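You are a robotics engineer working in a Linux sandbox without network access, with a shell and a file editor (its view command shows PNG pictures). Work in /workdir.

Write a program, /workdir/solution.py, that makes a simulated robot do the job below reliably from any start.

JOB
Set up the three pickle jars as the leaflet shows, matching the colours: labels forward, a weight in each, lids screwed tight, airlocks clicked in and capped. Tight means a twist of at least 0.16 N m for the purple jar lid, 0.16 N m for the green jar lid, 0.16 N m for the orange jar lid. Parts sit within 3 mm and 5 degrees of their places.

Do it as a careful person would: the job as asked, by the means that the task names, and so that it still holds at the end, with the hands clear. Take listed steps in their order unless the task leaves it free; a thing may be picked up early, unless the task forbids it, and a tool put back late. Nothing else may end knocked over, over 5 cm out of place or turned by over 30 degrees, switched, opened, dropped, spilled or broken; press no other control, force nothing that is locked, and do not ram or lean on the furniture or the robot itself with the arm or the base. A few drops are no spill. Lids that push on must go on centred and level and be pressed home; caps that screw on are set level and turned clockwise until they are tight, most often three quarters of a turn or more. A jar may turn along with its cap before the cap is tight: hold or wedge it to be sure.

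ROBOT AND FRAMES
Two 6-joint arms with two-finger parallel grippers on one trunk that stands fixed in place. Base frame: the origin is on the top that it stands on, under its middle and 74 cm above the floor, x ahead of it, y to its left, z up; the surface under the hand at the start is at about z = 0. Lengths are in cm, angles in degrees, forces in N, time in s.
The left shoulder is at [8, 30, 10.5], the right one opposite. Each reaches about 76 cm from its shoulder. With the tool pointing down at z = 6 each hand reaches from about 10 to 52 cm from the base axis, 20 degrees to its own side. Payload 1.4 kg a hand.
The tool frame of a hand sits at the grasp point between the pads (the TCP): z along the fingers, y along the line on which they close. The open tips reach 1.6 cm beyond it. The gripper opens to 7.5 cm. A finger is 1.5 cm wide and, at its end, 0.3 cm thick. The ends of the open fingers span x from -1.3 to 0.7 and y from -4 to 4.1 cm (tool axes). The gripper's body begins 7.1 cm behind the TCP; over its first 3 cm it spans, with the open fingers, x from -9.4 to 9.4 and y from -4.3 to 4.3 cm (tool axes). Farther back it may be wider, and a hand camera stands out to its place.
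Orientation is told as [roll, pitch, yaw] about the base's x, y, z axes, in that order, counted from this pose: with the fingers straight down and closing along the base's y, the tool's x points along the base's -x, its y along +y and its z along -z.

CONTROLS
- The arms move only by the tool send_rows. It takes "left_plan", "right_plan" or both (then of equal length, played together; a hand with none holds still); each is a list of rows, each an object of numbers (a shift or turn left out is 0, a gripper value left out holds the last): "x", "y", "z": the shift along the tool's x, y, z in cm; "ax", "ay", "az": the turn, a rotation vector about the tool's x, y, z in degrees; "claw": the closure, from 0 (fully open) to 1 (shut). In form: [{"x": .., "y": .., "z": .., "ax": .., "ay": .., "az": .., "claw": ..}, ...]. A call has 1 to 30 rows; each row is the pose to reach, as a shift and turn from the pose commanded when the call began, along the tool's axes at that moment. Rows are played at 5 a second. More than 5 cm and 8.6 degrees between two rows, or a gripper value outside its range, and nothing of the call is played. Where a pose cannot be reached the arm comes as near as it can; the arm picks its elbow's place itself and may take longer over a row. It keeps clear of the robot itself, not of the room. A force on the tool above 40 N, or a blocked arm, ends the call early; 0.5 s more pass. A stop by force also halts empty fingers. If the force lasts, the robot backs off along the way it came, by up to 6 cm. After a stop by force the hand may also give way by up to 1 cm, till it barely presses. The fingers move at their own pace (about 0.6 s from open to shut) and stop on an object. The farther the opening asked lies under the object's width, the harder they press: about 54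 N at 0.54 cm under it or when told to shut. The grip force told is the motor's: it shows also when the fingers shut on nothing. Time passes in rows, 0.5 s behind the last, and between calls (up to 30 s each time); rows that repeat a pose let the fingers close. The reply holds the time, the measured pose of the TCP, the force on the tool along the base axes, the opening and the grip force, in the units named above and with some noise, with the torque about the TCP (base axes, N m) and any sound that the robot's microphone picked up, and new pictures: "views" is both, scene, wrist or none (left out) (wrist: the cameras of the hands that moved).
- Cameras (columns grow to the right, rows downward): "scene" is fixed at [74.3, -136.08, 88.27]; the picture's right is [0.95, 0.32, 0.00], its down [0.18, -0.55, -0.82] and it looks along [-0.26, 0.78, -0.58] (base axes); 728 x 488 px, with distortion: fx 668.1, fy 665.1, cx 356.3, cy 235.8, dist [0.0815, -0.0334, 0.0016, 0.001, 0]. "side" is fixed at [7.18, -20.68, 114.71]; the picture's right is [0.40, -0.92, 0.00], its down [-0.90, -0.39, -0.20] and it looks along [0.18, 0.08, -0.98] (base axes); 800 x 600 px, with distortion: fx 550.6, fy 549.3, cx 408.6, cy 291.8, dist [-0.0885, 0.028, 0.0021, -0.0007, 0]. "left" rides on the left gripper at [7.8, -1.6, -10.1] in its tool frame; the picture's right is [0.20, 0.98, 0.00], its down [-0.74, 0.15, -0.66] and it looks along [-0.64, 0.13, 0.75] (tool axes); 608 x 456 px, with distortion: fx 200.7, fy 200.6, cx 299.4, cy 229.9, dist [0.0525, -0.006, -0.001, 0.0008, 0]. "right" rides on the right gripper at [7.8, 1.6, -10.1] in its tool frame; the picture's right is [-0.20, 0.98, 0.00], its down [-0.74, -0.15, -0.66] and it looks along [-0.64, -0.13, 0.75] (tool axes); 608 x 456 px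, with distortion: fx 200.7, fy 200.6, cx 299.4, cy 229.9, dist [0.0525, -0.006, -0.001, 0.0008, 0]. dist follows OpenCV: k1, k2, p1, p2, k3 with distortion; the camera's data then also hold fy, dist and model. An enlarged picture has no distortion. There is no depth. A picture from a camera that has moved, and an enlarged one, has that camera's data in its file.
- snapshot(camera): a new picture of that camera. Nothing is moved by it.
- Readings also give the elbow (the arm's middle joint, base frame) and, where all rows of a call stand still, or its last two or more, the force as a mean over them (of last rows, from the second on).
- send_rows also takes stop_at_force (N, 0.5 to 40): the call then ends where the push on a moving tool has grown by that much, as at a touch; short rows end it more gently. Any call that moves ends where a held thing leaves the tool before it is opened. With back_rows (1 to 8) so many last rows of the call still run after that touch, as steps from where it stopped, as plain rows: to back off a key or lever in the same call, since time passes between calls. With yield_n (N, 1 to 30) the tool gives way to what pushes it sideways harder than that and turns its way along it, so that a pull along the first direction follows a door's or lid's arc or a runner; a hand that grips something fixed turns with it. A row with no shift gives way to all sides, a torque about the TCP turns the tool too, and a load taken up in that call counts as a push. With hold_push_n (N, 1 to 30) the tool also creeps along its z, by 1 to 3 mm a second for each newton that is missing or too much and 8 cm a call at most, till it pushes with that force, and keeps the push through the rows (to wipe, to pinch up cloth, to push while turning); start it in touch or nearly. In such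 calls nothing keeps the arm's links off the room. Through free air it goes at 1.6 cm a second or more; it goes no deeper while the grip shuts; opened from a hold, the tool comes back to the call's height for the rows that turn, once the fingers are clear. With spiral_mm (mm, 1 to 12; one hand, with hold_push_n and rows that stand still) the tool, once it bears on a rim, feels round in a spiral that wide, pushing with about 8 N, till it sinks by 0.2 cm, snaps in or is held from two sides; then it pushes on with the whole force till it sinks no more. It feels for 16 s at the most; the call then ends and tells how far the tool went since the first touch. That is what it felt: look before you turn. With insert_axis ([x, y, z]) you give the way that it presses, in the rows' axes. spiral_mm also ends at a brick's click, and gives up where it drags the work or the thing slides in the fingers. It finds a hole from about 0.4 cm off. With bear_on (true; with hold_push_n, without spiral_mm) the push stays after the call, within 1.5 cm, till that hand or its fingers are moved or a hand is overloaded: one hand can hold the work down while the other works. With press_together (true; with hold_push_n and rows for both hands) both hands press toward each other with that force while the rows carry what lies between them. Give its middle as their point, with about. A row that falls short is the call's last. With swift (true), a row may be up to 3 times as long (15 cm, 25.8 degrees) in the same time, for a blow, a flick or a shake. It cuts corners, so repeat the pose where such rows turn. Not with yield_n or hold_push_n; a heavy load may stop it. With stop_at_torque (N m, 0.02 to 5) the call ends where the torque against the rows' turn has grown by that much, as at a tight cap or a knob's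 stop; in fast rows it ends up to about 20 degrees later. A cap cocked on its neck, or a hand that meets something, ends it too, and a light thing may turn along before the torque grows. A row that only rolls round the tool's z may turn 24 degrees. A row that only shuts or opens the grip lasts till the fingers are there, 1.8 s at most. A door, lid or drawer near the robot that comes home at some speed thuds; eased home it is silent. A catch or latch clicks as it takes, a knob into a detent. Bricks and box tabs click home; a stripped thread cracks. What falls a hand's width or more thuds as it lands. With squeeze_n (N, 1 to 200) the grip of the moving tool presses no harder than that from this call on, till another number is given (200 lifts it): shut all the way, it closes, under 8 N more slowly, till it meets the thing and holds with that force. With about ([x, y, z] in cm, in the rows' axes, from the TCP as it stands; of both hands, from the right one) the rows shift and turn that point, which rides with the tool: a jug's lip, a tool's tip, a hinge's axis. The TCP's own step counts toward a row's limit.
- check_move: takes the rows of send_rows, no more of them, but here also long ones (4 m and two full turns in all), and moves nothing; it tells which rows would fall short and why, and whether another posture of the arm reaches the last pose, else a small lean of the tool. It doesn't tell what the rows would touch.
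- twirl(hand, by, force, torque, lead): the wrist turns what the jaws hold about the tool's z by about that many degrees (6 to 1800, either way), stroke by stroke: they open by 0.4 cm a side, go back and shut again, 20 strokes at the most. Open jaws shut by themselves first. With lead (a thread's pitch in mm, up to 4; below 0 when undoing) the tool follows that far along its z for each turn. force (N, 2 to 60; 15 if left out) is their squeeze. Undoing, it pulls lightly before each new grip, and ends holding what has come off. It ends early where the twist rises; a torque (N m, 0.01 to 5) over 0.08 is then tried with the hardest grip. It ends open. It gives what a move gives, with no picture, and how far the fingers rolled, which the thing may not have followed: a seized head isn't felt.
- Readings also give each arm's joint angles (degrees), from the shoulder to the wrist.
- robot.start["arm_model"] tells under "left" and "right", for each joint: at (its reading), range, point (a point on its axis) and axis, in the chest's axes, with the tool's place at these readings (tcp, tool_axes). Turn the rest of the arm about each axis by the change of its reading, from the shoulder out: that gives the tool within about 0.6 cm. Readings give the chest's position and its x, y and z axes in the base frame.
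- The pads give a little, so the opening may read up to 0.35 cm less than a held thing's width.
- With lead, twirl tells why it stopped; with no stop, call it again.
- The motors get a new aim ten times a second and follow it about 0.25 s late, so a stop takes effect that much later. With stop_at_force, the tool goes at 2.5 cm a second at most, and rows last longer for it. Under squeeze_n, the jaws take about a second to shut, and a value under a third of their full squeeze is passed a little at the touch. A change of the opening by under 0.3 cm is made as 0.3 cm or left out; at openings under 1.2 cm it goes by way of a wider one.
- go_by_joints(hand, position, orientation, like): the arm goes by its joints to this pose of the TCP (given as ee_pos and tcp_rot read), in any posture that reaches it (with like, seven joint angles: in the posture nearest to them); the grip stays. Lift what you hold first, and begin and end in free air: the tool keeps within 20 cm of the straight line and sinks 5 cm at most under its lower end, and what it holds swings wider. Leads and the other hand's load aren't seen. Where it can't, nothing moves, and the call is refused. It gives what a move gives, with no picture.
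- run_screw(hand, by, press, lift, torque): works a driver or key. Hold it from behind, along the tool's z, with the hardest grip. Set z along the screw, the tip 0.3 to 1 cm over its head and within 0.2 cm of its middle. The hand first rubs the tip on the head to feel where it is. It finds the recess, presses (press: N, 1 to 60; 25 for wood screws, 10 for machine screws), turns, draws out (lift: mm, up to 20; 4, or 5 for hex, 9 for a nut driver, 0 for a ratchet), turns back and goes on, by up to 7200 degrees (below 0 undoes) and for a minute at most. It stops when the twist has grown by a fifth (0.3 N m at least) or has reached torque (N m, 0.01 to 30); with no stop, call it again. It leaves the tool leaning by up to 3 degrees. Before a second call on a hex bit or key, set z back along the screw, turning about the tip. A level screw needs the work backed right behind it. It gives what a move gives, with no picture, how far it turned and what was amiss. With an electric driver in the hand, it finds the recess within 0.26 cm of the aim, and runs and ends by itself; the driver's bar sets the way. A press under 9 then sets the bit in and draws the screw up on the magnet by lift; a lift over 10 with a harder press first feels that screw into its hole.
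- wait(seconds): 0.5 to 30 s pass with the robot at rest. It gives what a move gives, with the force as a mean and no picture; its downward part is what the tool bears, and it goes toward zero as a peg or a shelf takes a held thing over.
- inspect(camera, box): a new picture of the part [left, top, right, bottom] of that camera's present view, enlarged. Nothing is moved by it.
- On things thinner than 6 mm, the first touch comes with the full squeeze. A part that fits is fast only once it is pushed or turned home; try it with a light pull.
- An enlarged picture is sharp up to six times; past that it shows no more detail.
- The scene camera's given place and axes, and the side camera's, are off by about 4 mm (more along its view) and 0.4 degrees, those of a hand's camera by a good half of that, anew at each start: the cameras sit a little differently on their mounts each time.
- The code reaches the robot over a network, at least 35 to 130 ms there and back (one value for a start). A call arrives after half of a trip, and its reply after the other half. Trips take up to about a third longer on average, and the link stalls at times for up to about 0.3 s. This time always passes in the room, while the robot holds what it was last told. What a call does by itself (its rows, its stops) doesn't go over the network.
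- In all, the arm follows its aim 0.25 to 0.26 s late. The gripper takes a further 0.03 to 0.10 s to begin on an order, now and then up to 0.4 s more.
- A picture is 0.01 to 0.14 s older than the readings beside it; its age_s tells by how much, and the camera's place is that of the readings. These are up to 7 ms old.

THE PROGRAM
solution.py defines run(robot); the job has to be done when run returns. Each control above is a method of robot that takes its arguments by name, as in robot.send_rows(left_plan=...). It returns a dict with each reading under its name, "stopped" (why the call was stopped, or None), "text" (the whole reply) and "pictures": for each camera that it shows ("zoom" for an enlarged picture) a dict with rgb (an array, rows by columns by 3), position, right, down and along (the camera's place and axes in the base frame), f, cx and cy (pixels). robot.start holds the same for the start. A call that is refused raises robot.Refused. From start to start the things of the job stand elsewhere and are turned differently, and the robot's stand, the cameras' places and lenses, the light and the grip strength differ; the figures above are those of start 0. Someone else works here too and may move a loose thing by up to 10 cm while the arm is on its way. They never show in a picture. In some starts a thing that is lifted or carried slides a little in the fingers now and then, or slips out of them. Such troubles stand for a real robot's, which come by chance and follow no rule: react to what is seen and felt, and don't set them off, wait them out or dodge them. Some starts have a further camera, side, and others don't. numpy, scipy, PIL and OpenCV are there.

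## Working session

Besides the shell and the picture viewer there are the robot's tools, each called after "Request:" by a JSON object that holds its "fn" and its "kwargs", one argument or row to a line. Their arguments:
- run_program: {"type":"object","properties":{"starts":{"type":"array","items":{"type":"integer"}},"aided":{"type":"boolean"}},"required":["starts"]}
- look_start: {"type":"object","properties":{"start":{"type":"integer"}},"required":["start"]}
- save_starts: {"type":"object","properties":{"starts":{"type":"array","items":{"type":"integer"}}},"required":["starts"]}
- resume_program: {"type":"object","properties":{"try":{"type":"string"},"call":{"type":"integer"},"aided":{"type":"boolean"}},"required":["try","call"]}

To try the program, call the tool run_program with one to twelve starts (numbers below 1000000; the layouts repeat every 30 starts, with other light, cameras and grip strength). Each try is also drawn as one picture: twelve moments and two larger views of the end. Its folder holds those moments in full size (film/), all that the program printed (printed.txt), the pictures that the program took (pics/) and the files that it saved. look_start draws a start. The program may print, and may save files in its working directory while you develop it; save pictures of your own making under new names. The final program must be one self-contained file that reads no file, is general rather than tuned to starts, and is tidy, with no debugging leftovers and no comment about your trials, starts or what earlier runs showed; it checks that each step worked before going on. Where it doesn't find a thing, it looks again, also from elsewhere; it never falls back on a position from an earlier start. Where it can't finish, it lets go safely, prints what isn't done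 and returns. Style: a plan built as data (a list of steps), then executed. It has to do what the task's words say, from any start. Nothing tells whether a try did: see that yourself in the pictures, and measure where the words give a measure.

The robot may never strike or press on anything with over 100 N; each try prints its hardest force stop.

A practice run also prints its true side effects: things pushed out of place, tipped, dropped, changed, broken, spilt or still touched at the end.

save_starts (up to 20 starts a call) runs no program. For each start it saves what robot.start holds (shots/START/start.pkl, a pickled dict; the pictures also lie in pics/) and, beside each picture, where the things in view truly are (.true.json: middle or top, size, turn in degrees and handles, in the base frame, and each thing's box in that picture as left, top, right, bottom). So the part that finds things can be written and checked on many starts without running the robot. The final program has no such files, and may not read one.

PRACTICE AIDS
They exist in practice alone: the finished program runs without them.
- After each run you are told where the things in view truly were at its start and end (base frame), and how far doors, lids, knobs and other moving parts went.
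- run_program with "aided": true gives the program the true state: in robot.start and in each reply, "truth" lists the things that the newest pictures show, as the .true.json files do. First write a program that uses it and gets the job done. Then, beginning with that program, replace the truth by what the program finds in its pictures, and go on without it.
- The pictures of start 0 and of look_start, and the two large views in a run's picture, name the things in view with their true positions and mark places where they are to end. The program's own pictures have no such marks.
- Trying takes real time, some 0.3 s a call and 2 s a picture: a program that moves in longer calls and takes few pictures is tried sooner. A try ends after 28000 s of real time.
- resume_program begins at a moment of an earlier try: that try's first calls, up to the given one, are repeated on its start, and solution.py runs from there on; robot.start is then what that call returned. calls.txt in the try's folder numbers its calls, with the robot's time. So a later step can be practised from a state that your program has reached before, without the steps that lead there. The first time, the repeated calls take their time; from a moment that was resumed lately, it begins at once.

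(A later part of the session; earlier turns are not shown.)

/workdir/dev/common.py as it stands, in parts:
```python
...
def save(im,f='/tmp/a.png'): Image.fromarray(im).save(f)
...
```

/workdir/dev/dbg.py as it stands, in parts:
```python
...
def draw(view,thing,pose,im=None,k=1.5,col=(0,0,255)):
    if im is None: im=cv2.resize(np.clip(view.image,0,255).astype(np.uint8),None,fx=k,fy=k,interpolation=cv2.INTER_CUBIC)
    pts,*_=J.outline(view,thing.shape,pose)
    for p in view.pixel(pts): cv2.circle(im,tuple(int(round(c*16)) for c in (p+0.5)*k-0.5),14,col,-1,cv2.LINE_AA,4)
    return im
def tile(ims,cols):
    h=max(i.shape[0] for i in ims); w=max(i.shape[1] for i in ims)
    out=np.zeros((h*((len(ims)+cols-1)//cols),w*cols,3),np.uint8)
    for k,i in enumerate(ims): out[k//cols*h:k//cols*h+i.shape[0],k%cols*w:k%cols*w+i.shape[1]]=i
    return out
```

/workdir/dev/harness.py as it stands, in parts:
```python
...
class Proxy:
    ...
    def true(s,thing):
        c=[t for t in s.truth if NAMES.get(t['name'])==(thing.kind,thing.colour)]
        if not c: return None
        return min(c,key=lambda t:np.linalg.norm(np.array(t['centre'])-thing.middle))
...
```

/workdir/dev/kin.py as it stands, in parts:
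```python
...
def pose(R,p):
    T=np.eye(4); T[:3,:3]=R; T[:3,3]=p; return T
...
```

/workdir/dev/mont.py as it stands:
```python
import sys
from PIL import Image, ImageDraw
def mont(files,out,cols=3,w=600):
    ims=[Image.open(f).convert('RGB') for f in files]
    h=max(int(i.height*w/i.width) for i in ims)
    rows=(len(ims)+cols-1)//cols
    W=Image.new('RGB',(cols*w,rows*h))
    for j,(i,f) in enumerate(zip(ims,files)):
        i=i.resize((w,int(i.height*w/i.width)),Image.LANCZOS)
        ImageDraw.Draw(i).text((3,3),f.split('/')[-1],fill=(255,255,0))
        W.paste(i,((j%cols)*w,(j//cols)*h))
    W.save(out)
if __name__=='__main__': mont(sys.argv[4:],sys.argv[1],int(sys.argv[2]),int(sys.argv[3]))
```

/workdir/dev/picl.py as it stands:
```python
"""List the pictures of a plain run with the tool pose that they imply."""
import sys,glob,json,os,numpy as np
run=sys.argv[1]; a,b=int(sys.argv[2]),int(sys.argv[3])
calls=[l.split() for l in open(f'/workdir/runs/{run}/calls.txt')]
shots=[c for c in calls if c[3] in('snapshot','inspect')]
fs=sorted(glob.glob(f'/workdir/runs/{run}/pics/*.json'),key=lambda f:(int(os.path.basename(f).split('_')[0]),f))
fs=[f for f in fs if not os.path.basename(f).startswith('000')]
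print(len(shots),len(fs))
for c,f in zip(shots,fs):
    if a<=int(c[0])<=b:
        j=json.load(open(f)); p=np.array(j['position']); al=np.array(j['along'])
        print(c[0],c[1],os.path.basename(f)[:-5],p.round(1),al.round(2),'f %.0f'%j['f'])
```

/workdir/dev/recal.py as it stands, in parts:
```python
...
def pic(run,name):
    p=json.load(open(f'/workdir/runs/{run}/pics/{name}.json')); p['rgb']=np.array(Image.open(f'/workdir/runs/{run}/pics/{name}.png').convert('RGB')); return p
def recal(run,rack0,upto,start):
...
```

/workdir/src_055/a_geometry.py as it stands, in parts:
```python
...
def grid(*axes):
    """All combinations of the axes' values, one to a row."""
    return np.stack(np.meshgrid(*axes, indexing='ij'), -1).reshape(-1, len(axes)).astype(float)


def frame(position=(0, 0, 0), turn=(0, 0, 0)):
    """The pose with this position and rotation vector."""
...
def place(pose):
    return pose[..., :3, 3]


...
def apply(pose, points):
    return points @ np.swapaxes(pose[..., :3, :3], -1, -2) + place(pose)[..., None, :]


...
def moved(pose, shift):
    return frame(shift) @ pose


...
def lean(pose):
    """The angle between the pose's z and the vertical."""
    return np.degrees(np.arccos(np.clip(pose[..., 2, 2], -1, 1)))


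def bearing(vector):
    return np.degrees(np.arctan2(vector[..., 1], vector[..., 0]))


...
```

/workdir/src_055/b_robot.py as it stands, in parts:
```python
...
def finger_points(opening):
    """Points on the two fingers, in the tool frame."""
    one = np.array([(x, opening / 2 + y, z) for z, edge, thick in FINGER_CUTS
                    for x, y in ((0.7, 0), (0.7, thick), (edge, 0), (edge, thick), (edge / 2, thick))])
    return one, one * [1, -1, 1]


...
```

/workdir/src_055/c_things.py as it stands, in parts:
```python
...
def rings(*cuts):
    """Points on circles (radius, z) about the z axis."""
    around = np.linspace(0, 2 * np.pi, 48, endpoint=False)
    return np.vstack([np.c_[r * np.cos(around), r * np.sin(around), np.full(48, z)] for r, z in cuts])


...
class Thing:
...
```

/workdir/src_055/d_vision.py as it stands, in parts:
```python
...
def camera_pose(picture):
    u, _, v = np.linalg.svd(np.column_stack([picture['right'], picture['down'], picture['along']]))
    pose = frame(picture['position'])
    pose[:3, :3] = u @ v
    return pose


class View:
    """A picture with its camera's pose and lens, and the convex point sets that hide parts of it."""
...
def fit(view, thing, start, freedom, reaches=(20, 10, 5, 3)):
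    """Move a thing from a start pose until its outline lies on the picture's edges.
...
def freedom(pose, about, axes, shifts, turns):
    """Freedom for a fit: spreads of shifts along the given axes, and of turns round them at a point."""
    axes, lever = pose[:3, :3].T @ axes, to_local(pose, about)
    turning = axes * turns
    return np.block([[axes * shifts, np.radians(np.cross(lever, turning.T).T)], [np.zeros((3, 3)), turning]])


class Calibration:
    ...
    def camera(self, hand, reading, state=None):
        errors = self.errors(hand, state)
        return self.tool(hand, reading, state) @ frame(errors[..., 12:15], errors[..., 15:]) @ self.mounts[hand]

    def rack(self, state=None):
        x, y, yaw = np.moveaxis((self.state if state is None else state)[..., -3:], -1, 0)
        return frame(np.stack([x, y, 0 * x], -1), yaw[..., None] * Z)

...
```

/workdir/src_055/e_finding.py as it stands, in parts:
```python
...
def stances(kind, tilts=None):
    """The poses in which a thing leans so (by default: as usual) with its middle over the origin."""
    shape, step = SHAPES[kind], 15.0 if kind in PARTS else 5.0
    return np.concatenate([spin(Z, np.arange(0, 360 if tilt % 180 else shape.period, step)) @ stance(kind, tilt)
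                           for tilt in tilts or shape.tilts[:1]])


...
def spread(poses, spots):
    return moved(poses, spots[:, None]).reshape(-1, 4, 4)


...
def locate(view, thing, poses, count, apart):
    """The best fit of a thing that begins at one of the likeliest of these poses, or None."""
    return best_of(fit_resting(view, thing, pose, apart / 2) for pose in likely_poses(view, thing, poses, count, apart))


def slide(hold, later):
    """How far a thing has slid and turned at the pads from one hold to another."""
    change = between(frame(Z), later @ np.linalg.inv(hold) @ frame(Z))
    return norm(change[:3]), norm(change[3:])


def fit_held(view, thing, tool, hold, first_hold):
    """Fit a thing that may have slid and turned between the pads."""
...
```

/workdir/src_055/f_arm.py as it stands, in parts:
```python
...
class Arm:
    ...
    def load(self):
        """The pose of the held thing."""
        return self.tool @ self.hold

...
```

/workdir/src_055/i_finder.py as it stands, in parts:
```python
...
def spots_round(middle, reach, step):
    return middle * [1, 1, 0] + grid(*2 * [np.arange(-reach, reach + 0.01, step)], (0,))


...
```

```bash
cd /workdir/runs/055_start221/pics && python ../../../dev/mont.py /tmp/m1.png 3 520 295_zoom.png 301_zoom.png 304_zoom.png 315_zoom.png 325_zoom.png 339_zoom.png 2>&1
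```

```text
(no output)
```

View /tmp/m1.png

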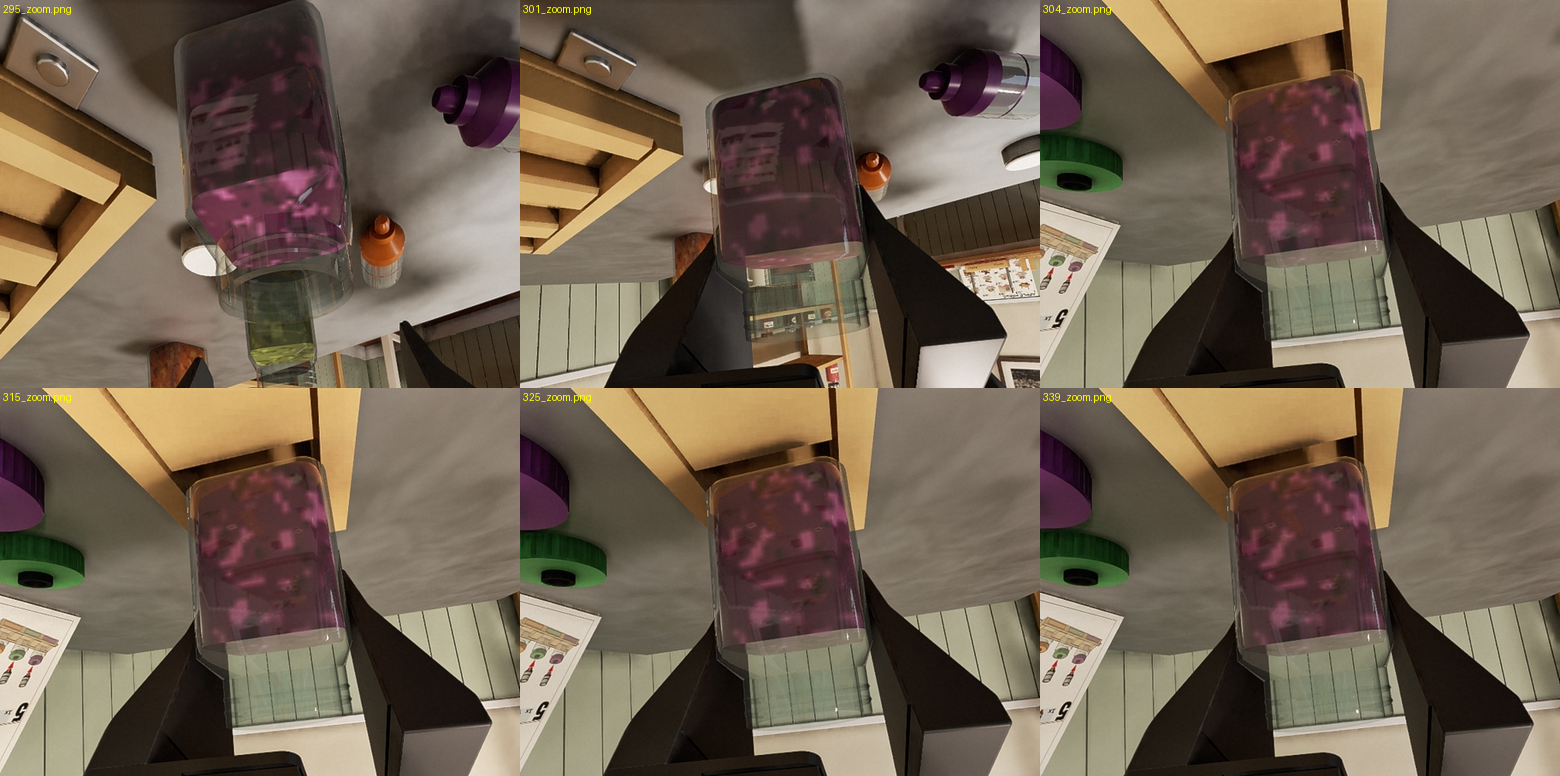

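Request:
{"fn": "save_starts", "kwargs": {
  "starts": [218,219,221,222]
}}

```text
shots/218: start.pkl, pics/000_scene.true.json, pics/000_right.true.json, pics/000_left.true.json, pics/000_side.true.json
shots/219: start.pkl, pics/000_scene.true.json, pics/000_right.true.json, pics/000_left.true.json, pics/000_side.true.json
shots/221: start.pkl, pics/000_scene.true.json, pics/000_right.true.json, pics/000_left.true.json, pics/000_side.true.json
shots/222: start.pkl, pics/000_scene.true.json, pics/000_right.true.json, pics/000_left.true.json, pics/000_side.true.json
```

```bash
cd /workdir && cat dev/harness.py dev/bundle.py dev/build.sh; for s in 218 219 222; do echo == $s; cat runs/055_start$s/printed.txt | head -20; done
```

```text
import sys, os, time, pickle, numpy as np, cv2
sys.path.insert(0,'/workdir/dev')
import jars as J, dbg
from PIL import Image
np.set_printoptions(precision=2,suppress=True,linewidth=220)
cv2.setNumThreads(1)
NAMES={'jar of cabbage':('jar','purple'),'jar of beans':('jar','green'),'jar of carrots':('jar','orange'),'pickle weight':('weight',None),'airlock cap':('cap',None),'leaflet':('leaflet',None),'airlock stand':('stand',None)}
for c in J.COLOURS: NAMES[c+' jar lid']=('lid',c); NAMES[c+' airlock']=('airlock',c)
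def from_truth(t):
    k,c=NAMES[t['name']]; x,y,z=t['centre']
    if k=='airlock':
        T=J.frame([x,y,z],t['yaw']*J.Z)@J.spin(J.Y,t['tilt'])@J.spin(J.Z,180)@J.frame(-3.35*J.Z)
    else: T=J.frame([x,y,t['foot_top_z'][0]],t['yaw']*J.Z)
    return J.Thing(k,c,T)
CAP=2400
class Capped(Exception): pass
class Proxy:
    def __init__(s,robot,n=0):
        s.robot=robot; s.start=robot.start; s.Refused=robot.Refused; s.n=n; s.truth=robot.start.get('truth') or []; s.log=open('log.txt','a'); s.last=None; s.last_t=0; s.B=None; s.all=list(s.truth)
    def say(s,*a):
        print(f'[{s.n}]',*a,file=s.log,flush=True)
    def __getattr__(s,name):
        f=getattr(s.robot,name)
        def call(**kw):
            if s.n>=CAP: raise Capped
            r=f(**kw); s.n+=1; s.last=r; s.last_t=r.get('t',s.last_t)
            if r.get('pictures') and r.get('truth'): s.watch(r['truth'])
            if r.get('pictures') and r.get('truth'): s.truth=r['truth']; s.all=s.truth+[t for t in s.all if not any(u['name']==t['name'] and (np.linalg.norm(np.subtract(u['centre'],t['centre']))<1 or t['name'] not in('pickle weight','airlock cap')) for u in s.truth)]
            extra=[l for l in r['text'].split('\n') if l and not l.startswith(('t:','left_','right_','chest','right joints allow','left joints allow','truth'))]
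            if name not in('snapshot','inspect'):
                h='left' if 'left_plan' in kw or kw.get('hand')=='left' else 'right'
                o={k:(v if not k.endswith('plan') else len(v)) for k,v in kw.items()}
                s.say(name,o,'t',r.get('t'),'pos',r.get(h+'_ee_pos'),'F',r.get(h+'_mean force') or r.get(h+'_contact_force'),'T',r.get(h+'_ft_torque'),'w',r.get(h+'_grip_width'),r.get(h+'_finger_force'),*(['STOP',r['stopped']] if r['stopped'] else []),*extra)
            return r
        return call
    def watch(s,truth):
        for t in truth:
            c=[u for u in s.all if u['name']==t['name']]
            if not c or 'centre' not in t: continue
            u=min(c,key=lambda u:np.linalg.norm(np.subtract(u['centre'],t['centre'])))
            d=np.linalg.norm(np.subtract(u['centre'],t['centre']))
            held=[a.held for a in getattr(s.B,'arms',{}).values() if a.held]
            if (d>0.05 or abs(u.get('tilt',0)-t.get('tilt',0))>1 or abs(J.wrapped(u['yaw']-t['yaw']))>2) and not any(NAMES.get(t['name'])==(h.kind,h.colour) and np.linalg.norm(h.middle[:2]-t['centre'][:2])<3 for h in held):
                s.say('   ~',t['name'],u['centre'],'->',t['centre'],'yaw',u['yaw'],t['yaw'],'tilt',t.get('tilt'))
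    def true(s,thing):
        c=[t for t in s.truth if NAMES.get(t['name'])==(thing.kind,thing.colour)]
        if not c: return None
        return min(c,key=lambda t:np.linalg.norm(np.array(t['centre'])-thing.middle))
def hook(P,save_views=True):
    of=J.fit
    os.makedirs('fits',exist_ok=True); cnt=[0]
    def fit(view,thing,start,freedom,reaches=(20,10,5,3)):
        f=of(view,thing,start,freedom,reaches)
        t=P.true(thing); cnt[0]+=1
        mid=J.place(f.pose)+f.pose[:3,2]*{'jar':4.7,'weight':1.225}.get(thing.kind,thing.shape.middle)
        P.say('  fit',thing,'q %.2f'%f.quality,'vis %.2f'%f.in_sight,'moved',J.between(start,f.pose),'at',mid,'lean %.1f'%J.lean(f.pose),*(['err',mid-t['centre'],'tilt',t['tilt'],'yaw',t['yaw'],'%.1f'%J.bearing(f.pose[:3,2 if thing.kind=='airlock' else 0])] if t else []))
        if save_views:
            im=dbg.draw(view,thing,start,k=1,col=(255,0,0)); im=dbg.draw(view,thing,f.pose,im,k=1)
            Image.fromarray(im).save(f'fits/{P.n:04d}_{cnt[0]:03d}_{thing.kind}.jpg',quality=90)
            v=J.View.__new__(J.View); v.__dict__.update(view.__dict__); v.image=np.clip(view.image,0,255).round().astype(np.uint8)
            pickle.dump((v,thing,start,freedom,reaches,t),open(f'fits/{P.n:04d}_{cnt[0]:03d}_{thing.kind}.pkl','wb'))
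        return f
    J.fit=fit
def link(B,P):
    B.robot=P
    if P: P.B=B
    for a in [*B.arms.values(),*getattr(B,'cameras',[])]: a.robot=P
def checkpoint(P,B,name,extra=None):
    link(B,None); pickle.dump((P.n,B,extra),open(f'cp_{name}.pkl','wb')); link(B,P)
    P.say('CHECKPOINT',name)
def restore(robot,path):
    n,B,extra=pickle.load(open(path,'rb')); P=Proxy(robot,n); link(B,P)
    return P,B,extra
def trace(P,cls,names):
    for name in names:
        def wrap(f,name):
            def g(s,*a,**k):
                def short(x):
                    if isinstance(x,J.Thing): return f'{x}@{x.middle}'
                    if isinstance(x,J.Arm): return x.hand
                    if isinstance(x,J.FixedCamera): return x.name
                    if isinstance(x,np.ndarray) and x.shape==(4,4): return str(J.place(x))
                    if isinstance(x,J.Move): return f'Move({x.arm.hand} cost {x.cost:.1f} {"final" if x.final else "via"} to {J.place(x.end)} tilts {180-J.lean(x.tools)})'
                    if isinstance(x,J.Drag): return f'Drag({x.arm.hand} cost {x.cost:.1f} gain {x.gain} tilt {180-J.lean(x.hook):.0f})'
                    if isinstance(x,np.ndarray): return f'arr{x.shape}' if x.size>3 else str(x)
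                    if isinstance(x,list): return str([short(y) for y in x])
                    return str(x)
                P.say('==',name,*map(short,a))
                try: return f(s,*a,**k)
                except J.Trouble as e: P.say('!!',name,e); raise
            g.__name__=name
            return g
        setattr(cls,name,wrap(getattr(cls,name),name))
"""Writes solution.py as the built program plus the logging wrapper in one file."""
import sys
srcs={n:open(f'/workdir/dev/{n}.py').read().replace("sys.path.insert(0,'/workdir/dev')","pass") for n in ('jars','dbg','harness','full')}
open('/workdir/solution.py','w').write('import sys, os, types\nSOURCES = '+repr(srcs)+'''
for name, source in SOURCES.items():
    sys.modules[name] = types.ModuleType(name)
    exec(compile(source, name + '.py', 'exec'), sys.modules[name].__dict__)


def run(robot):
    start = os.getcwd().split('start')[-1]
    sys.modules['full'].run(robot, no_side=start.isdigit() and int(start) % 30 in (13, 22, 26, 15, 28))
''')
#!/bin/bash
cd /workdir/src; python3 - <<'P'
import glob
open('/workdir/dev/jars.py','w').write('\n\n\n'.join(open(f).read().strip('\n') for f in sorted(glob.glob('[a-z]_*.py')))+'\n')
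P
== 218
Trying anew, because the green lid does not go in.
Trying anew, because the purple airlock has slipped out of the fingers.
Trying anew, because the purple airlock is no longer where it was.
Trying anew, because not found: purple airlock.
Stopped, because not found: purple airlock. Not done:
- click the purple airlock in
- see that the weight still lies in the middle of the purple jar
- click the green airlock in
- see that the weight still lies in the middle of the green jar
- click the orange airlock in
- see that the weight still lies in the middle of the orange jar
- cap the purple airlock
- cap the green airlock
- cap the orange airlock
- see that the airlock stand is at its place
- take the hands away
The job is not finished.
== 219
Trying anew, because the right hand is held back.
Trying anew, because the cap is no longer where it was.
Trying anew, because the weight cannot be made out from this side.
Trying anew, because the right hand is held back.
Trying anew, because the cap sits too askew in the fingers.
Trying anew, because the cap has slipped out of the fingers.
Trying anew, because the cap does not sit right.
Trying anew, because the cap is no longer where it was.
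Trying anew, because not found: cap.
Stopped, because not found: cap. Not done:
- cap the green airlock
- cap the purple airlock
- see that the airlock stand is at its place
- take the hands away
The job is not finished.
== 222
Trying anew, because the cap is no longer where it was.
Trying anew, because not found: cap.
Stopped, because not found: cap. Not done:
- bring the parts within reach
- put the airlock stand back
- stand the orange jar in its pocket, label forward
- stand the green jar in its pocket, label forward
- stand the purple jar in its pocket, label forward
- put a weight in the orange jar
- put a weight in the green jar
- put a weight in the purple jar
- screw the orange lid on
- screw the green lid on
- screw the purple lid on
- see that the weight lies in the middle of the orange jar
- see that the weight lies in the middle of the green jar
- see that the weight lies in the middle of the purple jar
- click the orange airlock in
- see that the weight still lies in the middle of the orange jar
- click the green airlock in
```

```bash
cd /workdir/dev && cat dbg.py | head -30; cat > t221.py <<'E'
from recal import *
import dbg
run='055_start221'
start=pickle.load(open('/workdir/shots/221/start.pkl','rb'))
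C,bal=recal(run,(45,-2,0),470,start)
pickle.dump((C,bal),open('/tmp/cal221.pkl','wb'))
E
python - <<'E'
import json
for t in json.load(open('/workdir/shots/221/pics/000_side.true.json')): print(t if not isinstance(t,dict) else {k:v for k,v in t.items() if k in('name','centre','yaw','tilt')})
E
OMP_NUM_THREADS=1 python t221.py
```

```text
import numpy as np, cv2
import jars as J
def draw(view,thing,pose,im=None,k=1.5,col=(0,0,255)):
    if im is None: im=cv2.resize(np.clip(view.image,0,255).astype(np.uint8),None,fx=k,fy=k,interpolation=cv2.INTER_CUBIC)
    pts,*_=J.outline(view,thing.shape,pose)
    for p in view.pixel(pts): cv2.circle(im,tuple(int(round(c*16)) for c in (p+0.5)*k-0.5),14,col,-1,cv2.LINE_AA,4)
    return im
def tile(ims,cols):
    h=max(i.shape[0] for i in ims); w=max(i.shape[1] for i in ims)
    out=np.zeros((h*((len(ims)+cols-1)//cols),w*cols,3),np.uint8)
    for k,i in enumerate(ims): out[k//cols*h:k//cols*h+i.shape[0],k%cols*w:k%cols*w+i.shape[1]]=i
    return out
time_s
things
008_right True; 011_right True; 014_right True; 016_right True; 019_right True; 021_right True; 024_right True; 027_right True; 035_right False; 077_left True; 079_left True; 081_left True; 084_left True; 086_left True; 089_left True; 091_left True; 093_left True; 096_left True; 097_left True; 305_right True; 311_right True; 326_right True; 330_right True; 340_right True; 346_right True; 361_right True; 366_right True; 385_right True; 389_right True; 404_right True; 408_right True; 422_right True; 427_right True; 439_right True; 443_right True; [-0.17 -0.44  0.52  0.16 -0.36 -0.72 -0.    0.01  0.02  0.28  0.19  0.13  0.23  0.04  0.01  0.11 -0.04  0.    0.59  0.46  1.19 -1.53  3.08  0.97 -0.    0.02  1.58 -0.2   0.37 -0.53 -0.11  0.12  0.16  0.24 -0.19 -0.
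 45.16 -1.88 -0.61]
```

```bash
cd /workdir/dev && cat > t221b.py <<'E'
from recal import *
import dbg,sys
run='055_start221'
C,bal=pickle.load(open('/tmp/cal221.pkl','rb'))
def vw(n,h='right',opening=5.5):
    p=pic(run,n); reading=camera_pose(p)@np.linalg.inv(C.mounts[h]); tool=C.tool(h,reading)
    v=View(p,C.camera(h,reading),bal[h])
    hand = (*finger_points(opening), grid((-9.8, 0.5), (-4.4, 4.4), (-7.2, -9.3)), rings((3, -9), (3, -19)) - 4.4 * X)
    v.screens=[apply(tool,p) for p in hand]
    return v,tool
jar=Thing('jar','purple',np.eye(4))
v,tool=vw('295_zoom',opening=7.5)
print('tool',place(tool),180-lean(tool))
f=locate(v,jar,spread(stances('jar'),spots_round(place(tool)+2*tool[:3,2],4,0.4)),4,1.0); print(f.quality,f.by_piece,place(f.pose),bearing(f.pose[:3,0]))
ims=[dbg.draw(v,jar,f.pose,k=1)]
rest=f.pose
v,tool=vw('301_zoom')
hold=np.linalg.inv(tool)@moved(rest,3*Z); hold[1,3]-=place(hold@frame(4.8*Z))[1]
print('hold',place(hold@frame(4.8*Z)), place(tool))
first=hold
for n in '301_zoom 304_zoom 310_zoom 315_zoom 325_zoom 339_zoom 384_zoom 448_zoom'.split():
    v,tool=vw(n)
    f=fit_held(v,jar,tool,hold,first)
    h=np.linalg.inv(tool)@f.pose
    print(n,'q %.2f vis %.2f'%(f.quality,f.in_sight),np.round(f.by_piece,2),'slide',np.round(slide(first,h),2),'pads in jar',place(np.linalg.inv(h)@frame(Z)),'foot',place(f.pose),'lean %.1f'%lean(f.pose),f.pose[:3,2], 'sd',np.sqrt(np.diag(f.covariance)))
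    im=dbg.draw(v,jar,tool@first,k=1,col=(255,0,0)); ims.append(dbg.draw(v,jar,f.pose,im,k=1))
print(place(C.rack()@frame([10,0,.8])))
Image.fromarray(dbg.tile(ims[:6],3)).save('/tmp/m1.png')
E
OMP_NUM_THREADS=1 python t221b.py
```

```text
tool [23.9   4.31 12.74] 39.79603016189881
0.6538265195242285 [np.float64(0.43115834397593966), np.float64(0.758482658639882), np.float64(0.8217625950027742), np.float64(0.0), np.float64(0.0), np.float64(0.0), np.float64(0.08601626486662751)] [24.41  4.75  0.02] 59.020121691594454
hold [-0.23 -0.    1.  ] [23.66  4.26  8.45]
301_zoom q 0.53 vis 0.92 [0.3  0.6  0.78 0.   0.   0.   0.01] slide [0.44 0.38] pads in jar [0.17 0.14 4.42] foot [24.    4.59  3.25] lean 0.3 [ 0. -0.  1.] sd [0.03 0.04 0.03 0.5  0.05 0.47]
304_zoom q 0.49 vis 0.92 [0.24 0.6  0.71 0.   0.   0.   0.  ] slide [0.5  0.87] pads in jar [0.24 0.13 4.4 ] foot [54.48 -1.34  4.42] lean 1.5 [-0.02 -0.01  1.  ] sd [0.01 0.04 0.02 0.51 0.03 0.46]
310_zoom q 0.50 vis 0.92 [0.23 0.64 0.7  0.   0.   0.   0.01] slide [0.51 1.87] pads in jar [0.21 0.14 4.35] foot [54.72 -1.52  3.42] lean 3.7 [-0.06 -0.    1.  ] sd [0.03 0.04 0.04 0.49 0.06 0.45]
315_zoom q 0.49 vis 0.92 [0.23 0.63 0.71 0.   0.   0.   0.01] slide [0.5 1.9] pads in jar [0.2  0.15 4.36] foot [54.6  -1.62  3.56] lean 3.1 [-0.05  0.    1.  ] sd [0.02 0.04 0.04 0.49 0.06 0.45]
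325_zoom q 0.48 vis 0.92 [0.22 0.61 0.71 0.   0.   0.   0.  ] slide [0.5  0.34] pads in jar [0.24 0.12 4.41] foot [54.13 -1.67  3.76] lean 1.0 [-0.02 -0.    1.  ] sd [0.01 0.04 0.02 0.51 0.03 0.45]
339_zoom q 0.42 vis 0.91 [0.18 0.52 0.63 0.   0.   0.   0.01] slide [0.16 1.68] pads in jar [-0.13  0.1   4.54] foot [54.46 -1.82  3.69] lean 0.7 [0.01 0.   1.  ] sd [0.03 0.04 0.04 0.55 0.08 0.44]
384_zoom q 0.50 vis 0.92 [0.23 0.61 0.73 0.   0.   0.   0.01] slide [0.53 0.4 ] pads in jar [0.26 0.12 4.39] foot [53.7  -1.78  3.91] lean 0.9 [-0.01 -0.01  1.  ] sd [0.01 0.04 0.02 0.51 0.03 0.45]
448_zoom q 0.48 vis 0.91 [0.23 0.74 0.47 0.   0.   0.   0.01] slide [0.21 4.63] pads in jar [-0.33  0.05  4.79] foot [54.92 -1.83  3.05] lean 2.8 [ 0.05 -0.    1.  ] sd [0.03 0.04 0.03 0.56 0.06 0.45]
[55.16 -1.99  0.8 ]
```

View /tmp/m1.png

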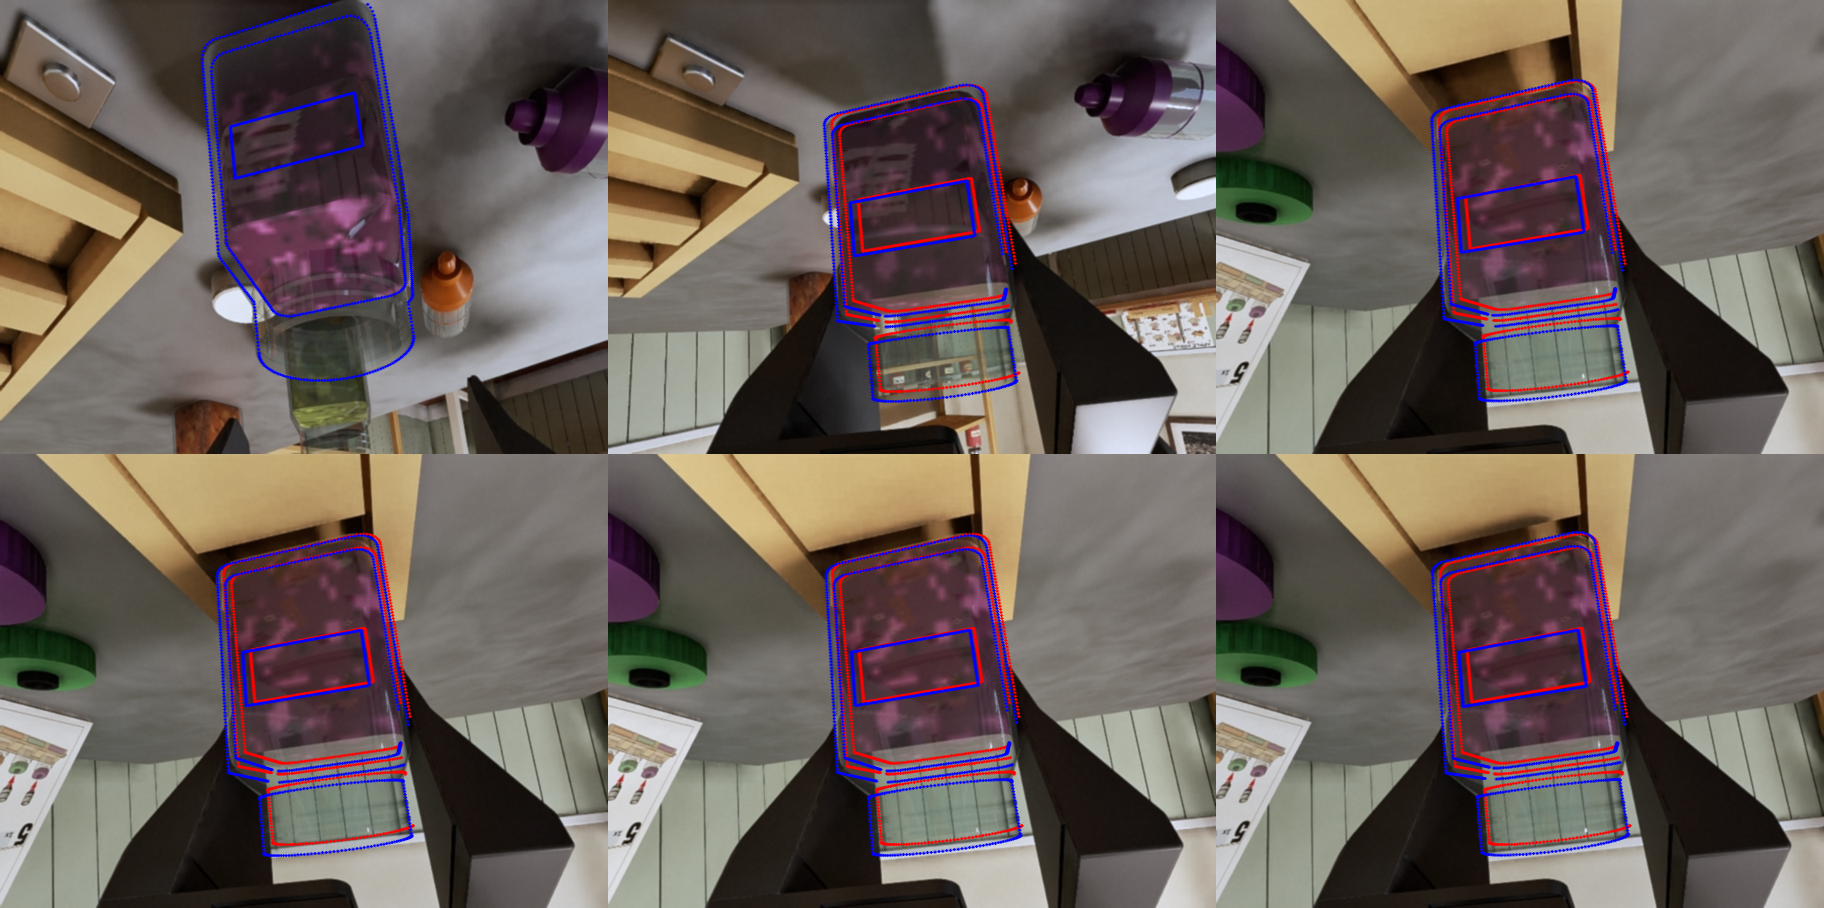

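```bash
cd /workdir/dev && cat > t221c.py <<'E'
exec(open('t221b.py').read().split("for n in '301")[0])
ims=[]
for n in '301_zoom 304_zoom 448_zoom'.split():
    v,tool=vw(n); pads=tool@frame(Z); res=[]
    for a in range(-30,31,10):
      for dz in (-1,0,1):
        s=moved(pads@frame(turn=a*Y)@frame(-Z)@first,dz*Z)
        f=fit(v,jar,s,freedom(s,place(pads),tool[:3,:3],[.6,.15,.6],[.4,6,.4]),(48,32,20,10,6,4))
        res.append(f)
    res.sort(key=lambda f:-f.quality)
    for f in res[:5]:
        h=np.linalg.inv(tool)@f.pose
        print(n,'q %.2f vis %.2f'%(f.quality,f.in_sight),np.round(f.by_piece[:3],2),'slide',np.round(slide(first,h),2),'pads in jar',place(np.linalg.inv(h)@frame(Z)),'foot',place(f.pose),'lean %.1f'%lean(f.pose),f.pose[:3,2])
    ims.append(dbg.draw(v,jar,res[0].pose,k=1))
Image.fromarray(dbg.tile(ims[:6],3)).save('/tmp/m1.png')
E
OMP_NUM_THREADS=1 python t221c.py
```

```text
tool [23.9   4.31 12.74] 39.79603016189881
0.6538265195242285 [np.float64(0.43115834397593966), np.float64(0.758482658639882), np.float64(0.8217625950027742), np.float64(0.0), np.float64(0.0), np.float64(0.0), np.float64(0.08601626486662751)] [24.41  4.75  0.02] 59.020121691594454
hold [-0.23 -0.    1.  ] [23.66  4.26  8.45]
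301_zoom q 0.54 vis 0.96 [0.43 0.62 0.47] slide [ 1.63 31.31] pads in jar [0.88 0.09 5.89] foot [25.2   6.75  2.18] lean 31.3 [-0.26 -0.45  0.85]
301_zoom q 0.53 vis 0.92 [0.28 0.74 0.59] slide [0.51 2.72] pads in jar [-0.37  0.1   5.11] foot [24.39  5.26  2.58] lean 2.7 [-0.03 -0.04  1.  ]
301_zoom q 0.53 vis 0.92 [0.28 0.74 0.59] slide [0.51 2.62] pads in jar [-0.38  0.1   5.11] foot [24.39  5.26  2.58] lean 2.6 [-0.03 -0.04  1.  ]
301_zoom q 0.53 vis 0.92 [0.27 0.77 0.5 ] slide [0.39 0.66] pads in jar [-0.35  0.09  4.99] foot [24.27  5.08  2.68] lean 0.5 [-0.   -0.01  1.  ]
301_zoom q 0.53 vis 0.92 [0.3  0.72 0.6 ] slide [0.5  2.88] pads in jar [-0.35  0.1   5.12] foot [24.38  5.25  2.58] lean 2.9 [-0.03 -0.04  1.  ]
304_zoom q 0.49 vis 0.92 [0.25 0.64 0.68] slide [0.51 2.08] pads in jar [0.2  0.15 4.35] foot [54.61 -1.38  4.48] lean 2.7 [-0.05 -0.    1.  ]
304_zoom q 0.49 vis 0.92 [0.24 0.6  0.71] slide [0.5  0.87] pads in jar [0.24 0.13 4.4 ] foot [54.48 -1.34  4.42] lean 1.5 [-0.02 -0.01  1.  ]
304_zoom q 0.49 vis 0.92 [0.22 0.81 0.41] slide [0.41 0.47] pads in jar [-0.42  0.1   4.97] foot [55.08 -1.34  3.87] lean 0.5 [-0.01 -0.    1.  ]
304_zoom q 0.48 vis 0.92 [0.25 0.67 0.58] slide [0.62 6.45] pads in jar [0.31 0.15 4.31] foot [54.83 -1.36  4.52] lean 7.1 [-0.12 -0.01  0.99]
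304_zoom q 0.48 vis 0.93 [0.26 0.6  0.64] slide [0.47 4.1 ] pads in jar [0.18 0.13 4.39] foot [54.79 -1.35  4.45] lean 4.7 [-0.08 -0.    1.  ]
448_zoom q 0.54 vis 0.96 [0.43 0.69 0.49] slide [0.3 7.4] pads in jar [-0.46  0.06  4.73] foot [54.82 -1.84  3.1 ] lean 5.6 [ 0.1 -0.   1. ]
448_zoom q 0.54 vis 0.95 [0.46 0.68 0.47] slide [0.23 8.92] pads in jar [-0.37  0.06  4.78] foot [54.6  -1.83  3.06] lean 7.1 [ 0.12 -0.    0.99]
448_zoom q 0.53 vis 0.95 [0.46 0.67 0.46] slide [0.25 8.96] pads in jar [-0.38  0.05  4.79] foot [54.61 -1.82  3.06] lean 7.1 [ 0.12 -0.01  0.99]
448_zoom q 0.53 vis 0.95 [0.46 0.67 0.47] slide [0.25 8.97] pads in jar [-0.38  0.05  4.79] foot [54.61 -1.82  3.05] lean 7.1 [ 0.12 -0.01  0.99]
448_zoom q 0.53 vis 0.96 [0.41 0.67 0.48] slide [0.27 7.39] pads in jar [-0.43  0.05  4.73] foot [54.79 -1.84  3.1 ] lean 5.6 [ 0.1 -0.   1. ]
```

View /tmp/m1.png

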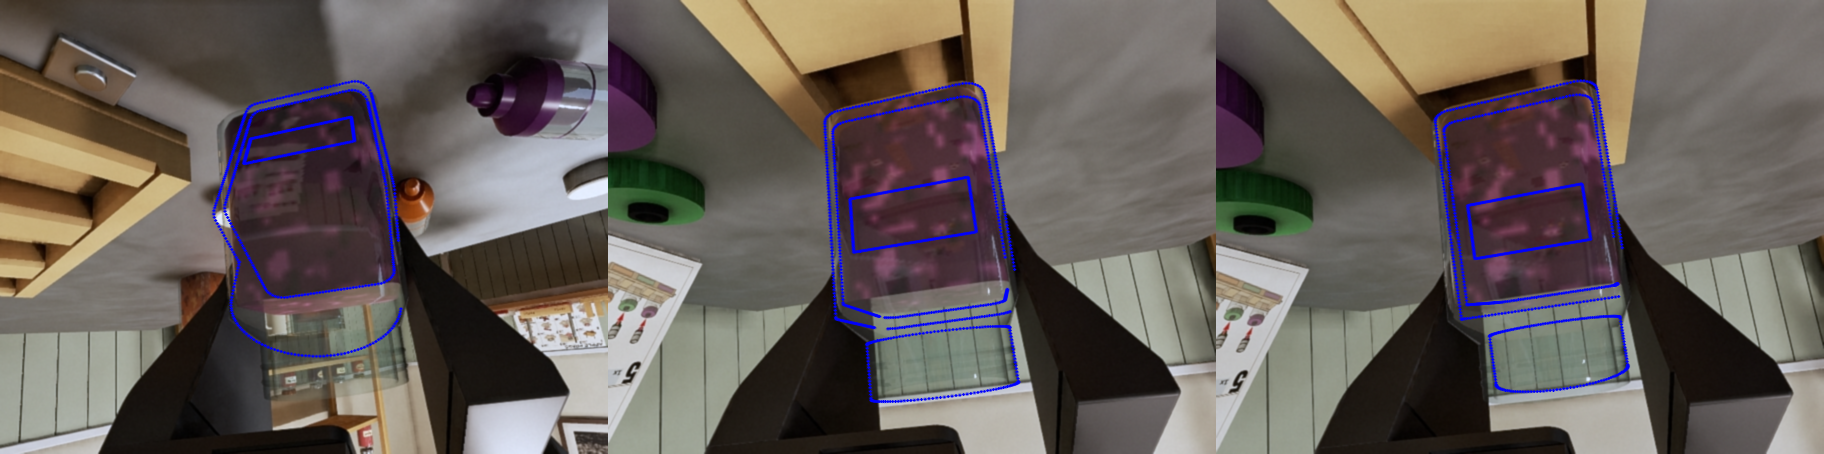

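```bash
cd /workdir && python dev/picl.py 055_start222 85 200 | cut -c1-80; cd runs/055_start222/pics; ls | awk -F_ '$1>=130 && $1<=200' | grep png | tr '\n' ' '
```

```text
797 797
85 115.2 101_zoom [ 93.9 -26.   97.5] [-0.52  0.04 -0.86] f 2448
86 116.5 102_scene [ 93.9 -26.   97.5] [-0.52  0.04 -0.86] f 418
87 116.9 103_zoom [ 93.9 -26.   97.5] [-0.52  0.04 -0.86] f 2453
88 119.2 104_scene [ 93.9 -26.   97.5] [-0.52  0.04 -0.86] f 418
89 119.6 105_zoom [ 93.9 -26.   97.5] [-0.52  0.04 -0.86] f 2441
90 122.6 106_scene [ 93.9 -26.   97.5] [-0.52  0.04 -0.86] f 418
91 122.9 107_zoom [ 93.9 -26.   97.5] [-0.52  0.04 -0.86] f 2450
92 123.2 108_zoom [ 93.9 -26.   97.5] [-0.52  0.04 -0.86] f 2441
93 123.5 109_zoom [ 93.9 -26.   97.5] [-0.52  0.04 -0.86] f 2494
94 124.0 110_zoom [ 93.9 -26.   97.5] [-0.52  0.04 -0.86] f 2472
95 124.6 111_zoom [ 93.9 -26.   97.5] [-0.52  0.04 -0.86] f 2470
96 125.0 112_zoom [ 93.9 -26.   97.5] [-0.52  0.04 -0.86] f 2494
97 125.6 113_zoom [ 93.9 -26.   97.5] [-0.52  0.04 -0.86] f 2513
98 126.1 114_zoom [ 93.9 -26.   97.5] [-0.52  0.04 -0.86] f 2499
99 126.4 115_zoom [ 93.9 -26.   97.5] [-0.52  0.04 -0.86] f 2441
100 126.8 116_zoom [ 93.9 -26.   97.5] [-0.52  0.04 -0.86] f 2438
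101 127.1 117_zoom [ 93.9 -26.   97.5] [-0.52  0.04 -0.86] f 2438
102 127.5 118_right [ 16.3 -32.4  27.5] [ 0.82 -0.42 -0.38] f 201
103 128.3 119_zoom [ 16.3 -32.4  27.5] [ 0.82 -0.42 -0.38] f 547
104 129.3 120_right [ 16.3 -32.4  27.5] [ 0.82 -0.42 -0.38] f 201
105 129.6 122_zoom [ 16.3 -32.4  27.5] [ 0.82 -0.42 -0.38] f 1198
108 133.2 125_right [ 24.7 -30.   21.2] [ 0.64  0.46 -0.62] f 201
109 133.3 126_right [ 24.7 -30.   21.2] [ 0.64  0.46 -0.62] f 201
110 135.9 127_side [ -1.5 -43.6 142.2] [ 0.23  0.14 -0.96] f 752
111 136.9 128_scene [ 93.9 -26.   97.5] [-0.52  0.04 -0.86] f 418
114 146.0 132_zoom [ 66.2 -38.   10. ] [ 0.77 -0.57 -0.29] f 712
120 156.2 139_zoom [ 62.4 -38.6   9.8] [ 0.77 -0.57 -0.27] f 580
121 156.5 140_side [ -1.5 -43.6 142.2] [ 0.23  0.14 -0.96] f 752
122 157.4 141_scene [ 93.9 -26.   97.5] [-0.52  0.04 -0.86] f 418
125 160.2 144_zoom [ 66.1 -38.1   9.9] [ 0.77 -0.57 -0.29] f 712
131 170.2 151_zoom [ 62.3 -38.3   9.9] [ 0.77 -0.57 -0.28] f 588
132 170.5 152_side [ -1.5 -43.6 142.2] [ 0.23  0.14 -0.96] f 752
133 171.4 153_scene [ 93.9 -26.   97.5] [-0.52  0.04 -0.86] f 418
136 175.3 156_zoom [ 72.4 -34.   13.3] [ 0.26 -0.81 -0.53] f 726
144 186.3 165_zoom [ 68.9 -32.7  12.8] [ 0.24 -0.81 -0.54] f 571
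145 186.8 166_zoom [ 68.9 -32.7  12.7] [ 0.24 -0.81 -0.54] f 595
146 187.2 167_zoom [ 68.9 -32.7  12.7] [ 0.24 -0.81 -0.54] f 609
150 191.1 172_side [ -1.5 -43.6 142.2] [ 0.23  0.14 -0.96] f 752
151 191.3 173_zoom [ -1.5 -43.6 142.2] [ 0.23  0.14 -0.96] f 4415
152 192.9 174_zoom [ -1.5 -43.6 142.2] [ 0.23  0.14 -0.96] f 4411
153 194.7 175_zoom [ -1.5 -43.6 142.2] [ 0.23  0.14 -0.96] f 4194
154 196.1 176_zoom [ -1.5 -43.6 142.2] [ 0.23  0.14 -0.96] f 4407
155 199.0 177_zoom [ -1.5 -43.6 142.2] [ 0.23  0.14 -0.96] f 4399
156 200.2 178_zoom [ -1.5 -43.6 142.2] [ 0.23  0.14 -0.96] f 4261
157 200.6 179_zoom [ -1.5 -43.6 142.2] [ 0.23  0.14 -0.96] f 4278
158 202.2 180_zoom [ -1.5 -43.6 142.2] [ 0.23  0.14 -0.96] f 4296
159 203.7 182_zoom [ -1.5 -43.6 142.2] [ 0.23  0.14 -0.96] f 4413
160 206.4 183_zoom [ -1.5 -43.6 142.2] [ 0.23  0.14 -0.96] f 4413
161 208.7 184_scene [ 93.9 -26.   97.5] [-0.52  0.04 -0.86] f 418
162 208.9 185_zoom [ 93.9 -26.   97.5] [-0.52  0.04 -0.86] f 2460
163 209.9 186_zoom [ 93.9 -26.   97.5] [-0.52  0.04 -0.86] f 2448
164 210.9 187_zoom [ 93.9 -26.   97.5] [-0.52  0.04 -0.86] f 2436
165 212.2 188_zoom [ 93.9 -26.   97.5] [-0.52  0.04 -0.86] f 2441
166 213.4 189_zoom [ 93.9 -26.   97.5] [-0.52  0.04 -0.86] f 2480
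167 214.9 190_zoom [ 93.9 -26.   97.5] [-0.52  0.04 -0.86] f 2438
168 216.3 191_zoom [ 93.9 -26.   97.5] [-0.52  0.04 -0.86] f 2438
169 217.5 192_zoom [ 93.9 -26.   97.5] [-0.52  0.04 -0.86] f 2450
170 218.8 193_zoom [ 93.9 -26.   97.5] [-0.52  0.04 -0.86] f 2438
171 221.0 194_zoom [ 93.9 -26.   97.5] [-0.52  0.04 -0.86] f 2438
172 222.7 196_zoom [ 93.9 -26.   97.5] [-0.52  0.04 -0.86] f 2441
173 224.9 197_right [ 68.9 -32.7  20.5] [ 0.25 -0.81 -0.53] f 201
174 225.1 198_zoom [ 68.9 -32.7  20.5] [ 0.25 -0.81 -0.53] f 379
175 226.2 199_zoom [ 68.9 -32.7  20.5] [ 0.25 -0.81 -0.53] f 628
178 233.5 203_side [ -1.5 -43.6 142.2] [ 0.23  0.14 -0.96] f 752
179 233.8 204_zoom [ -1.5 -43.6 142.2] [ 0.23  0.14 -0.96] f 4194
180 235.2 205_zoom [ -1.5 -43.6 142.2] [ 0.23  0.14 -0.96] f 4261
181 235.6 206_zoom [ -1.5 -43.6 142.2] [ 0.23  0.14 -0.96] f 4364
182 237.5 207_zoom [ -1.5 -43.6 142.2] [ 0.23  0.14 -0.96] f 4413
183 238.9 208_zoom [ -1.5 -43.6 142.2] [ 0.23  0.14 -0.96] f 4356
184 240.9 209_zoom [ -1.5 -43.6 142.2] [ 0.23  0.14 -0.96] f 4289
185 242.2 210_zoom [ -1.5 -43.6 142.2] [ 0.23  0.14 -0.96] f 4282
186 242.6 211_zoom [ -1.5 -43.6 142.2] [ 0.23  0.14 -0.96] f 4346
187 244.6 212_zoom [ -1.5 -43.6 142.2] [ 0.23  0.14 -0.96] f 4413
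188 246.5 213_zoom [ -1.5 -43.6 142.2] [ 0.23  0.14 -0.96] f 4413
189 247.4 215_zoom [ -1.5 -43.6 142.2] [ 0.23  0.14 -0.96] f 4407
190 249.7 216_scene [ 93.9 -26.   97.5] [-0.52  0.04 -0.86] f 418
191 250.0 217_zoom [ 93.9 -26.   97.5] [-0.52  0.04 -0.86] f 2441
192 251.3 218_zoom [ 93.9 -26.   97.5] [-0.52  0.04 -0.86] f 2438
193 252.5 219_zoom [ 93.9 -26.   97.5] [-0.52  0.04 -0.86] f 2438
194 254.0 220_zoom [ 93.9 -26.   97.5] [-0.52  0.04 -0.86] f 2438
195 255.2 221_zoom [ 93.9 -26.   97.5] [-0.52  0.04 -0.86] f 2445
196 255.7 222_zoom [ 93.9 -26.   97.5] [-0.52  0.04 -0.86] f 2462
197 257.0 223_zoom [ 93.9 -26.   97.5] [-0.52  0.04 -0.86] f 2445
198 257.7 224_zoom [ 93.9 -26.   97.5] [-0.52  0.04 -0.86] f 2470
199 259.0 225_zoom [ 93.9 -26.   97.5] [-0.52  0.04 -0.86] f 2438
200 260.9 226_zoom [ 93.9 -26.   97.5] [-0.52  0.04 -0.86] f 2438
132_zoom.png 139_zoom.png 140_side.png 141_scene.png 144_zoom.png 151_zoom.png 152_side.png 153_scene.png 156_zoom.png 165_zoom.png 166_zoom.png 167_zoom.png 172_side.png 173_zoom.png 174_zoom.png 175_zoom.png 176_zoom.png 177_zoom.png 178_zoom.png 179_zoom.png 180_zoom.png 182_zoom.png 183_zoom.png 184_scene.png 185_zoom.png 186_zoom.png 187_zoom.png 188_zoom.png 189_zoom.png 190_zoom.png 191_zoom.png 192_zoom.png 193_zoom.png 194_zoom.png 196_zoom.png 197_right.png 198_zoom.png 199_zoom.png 
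```

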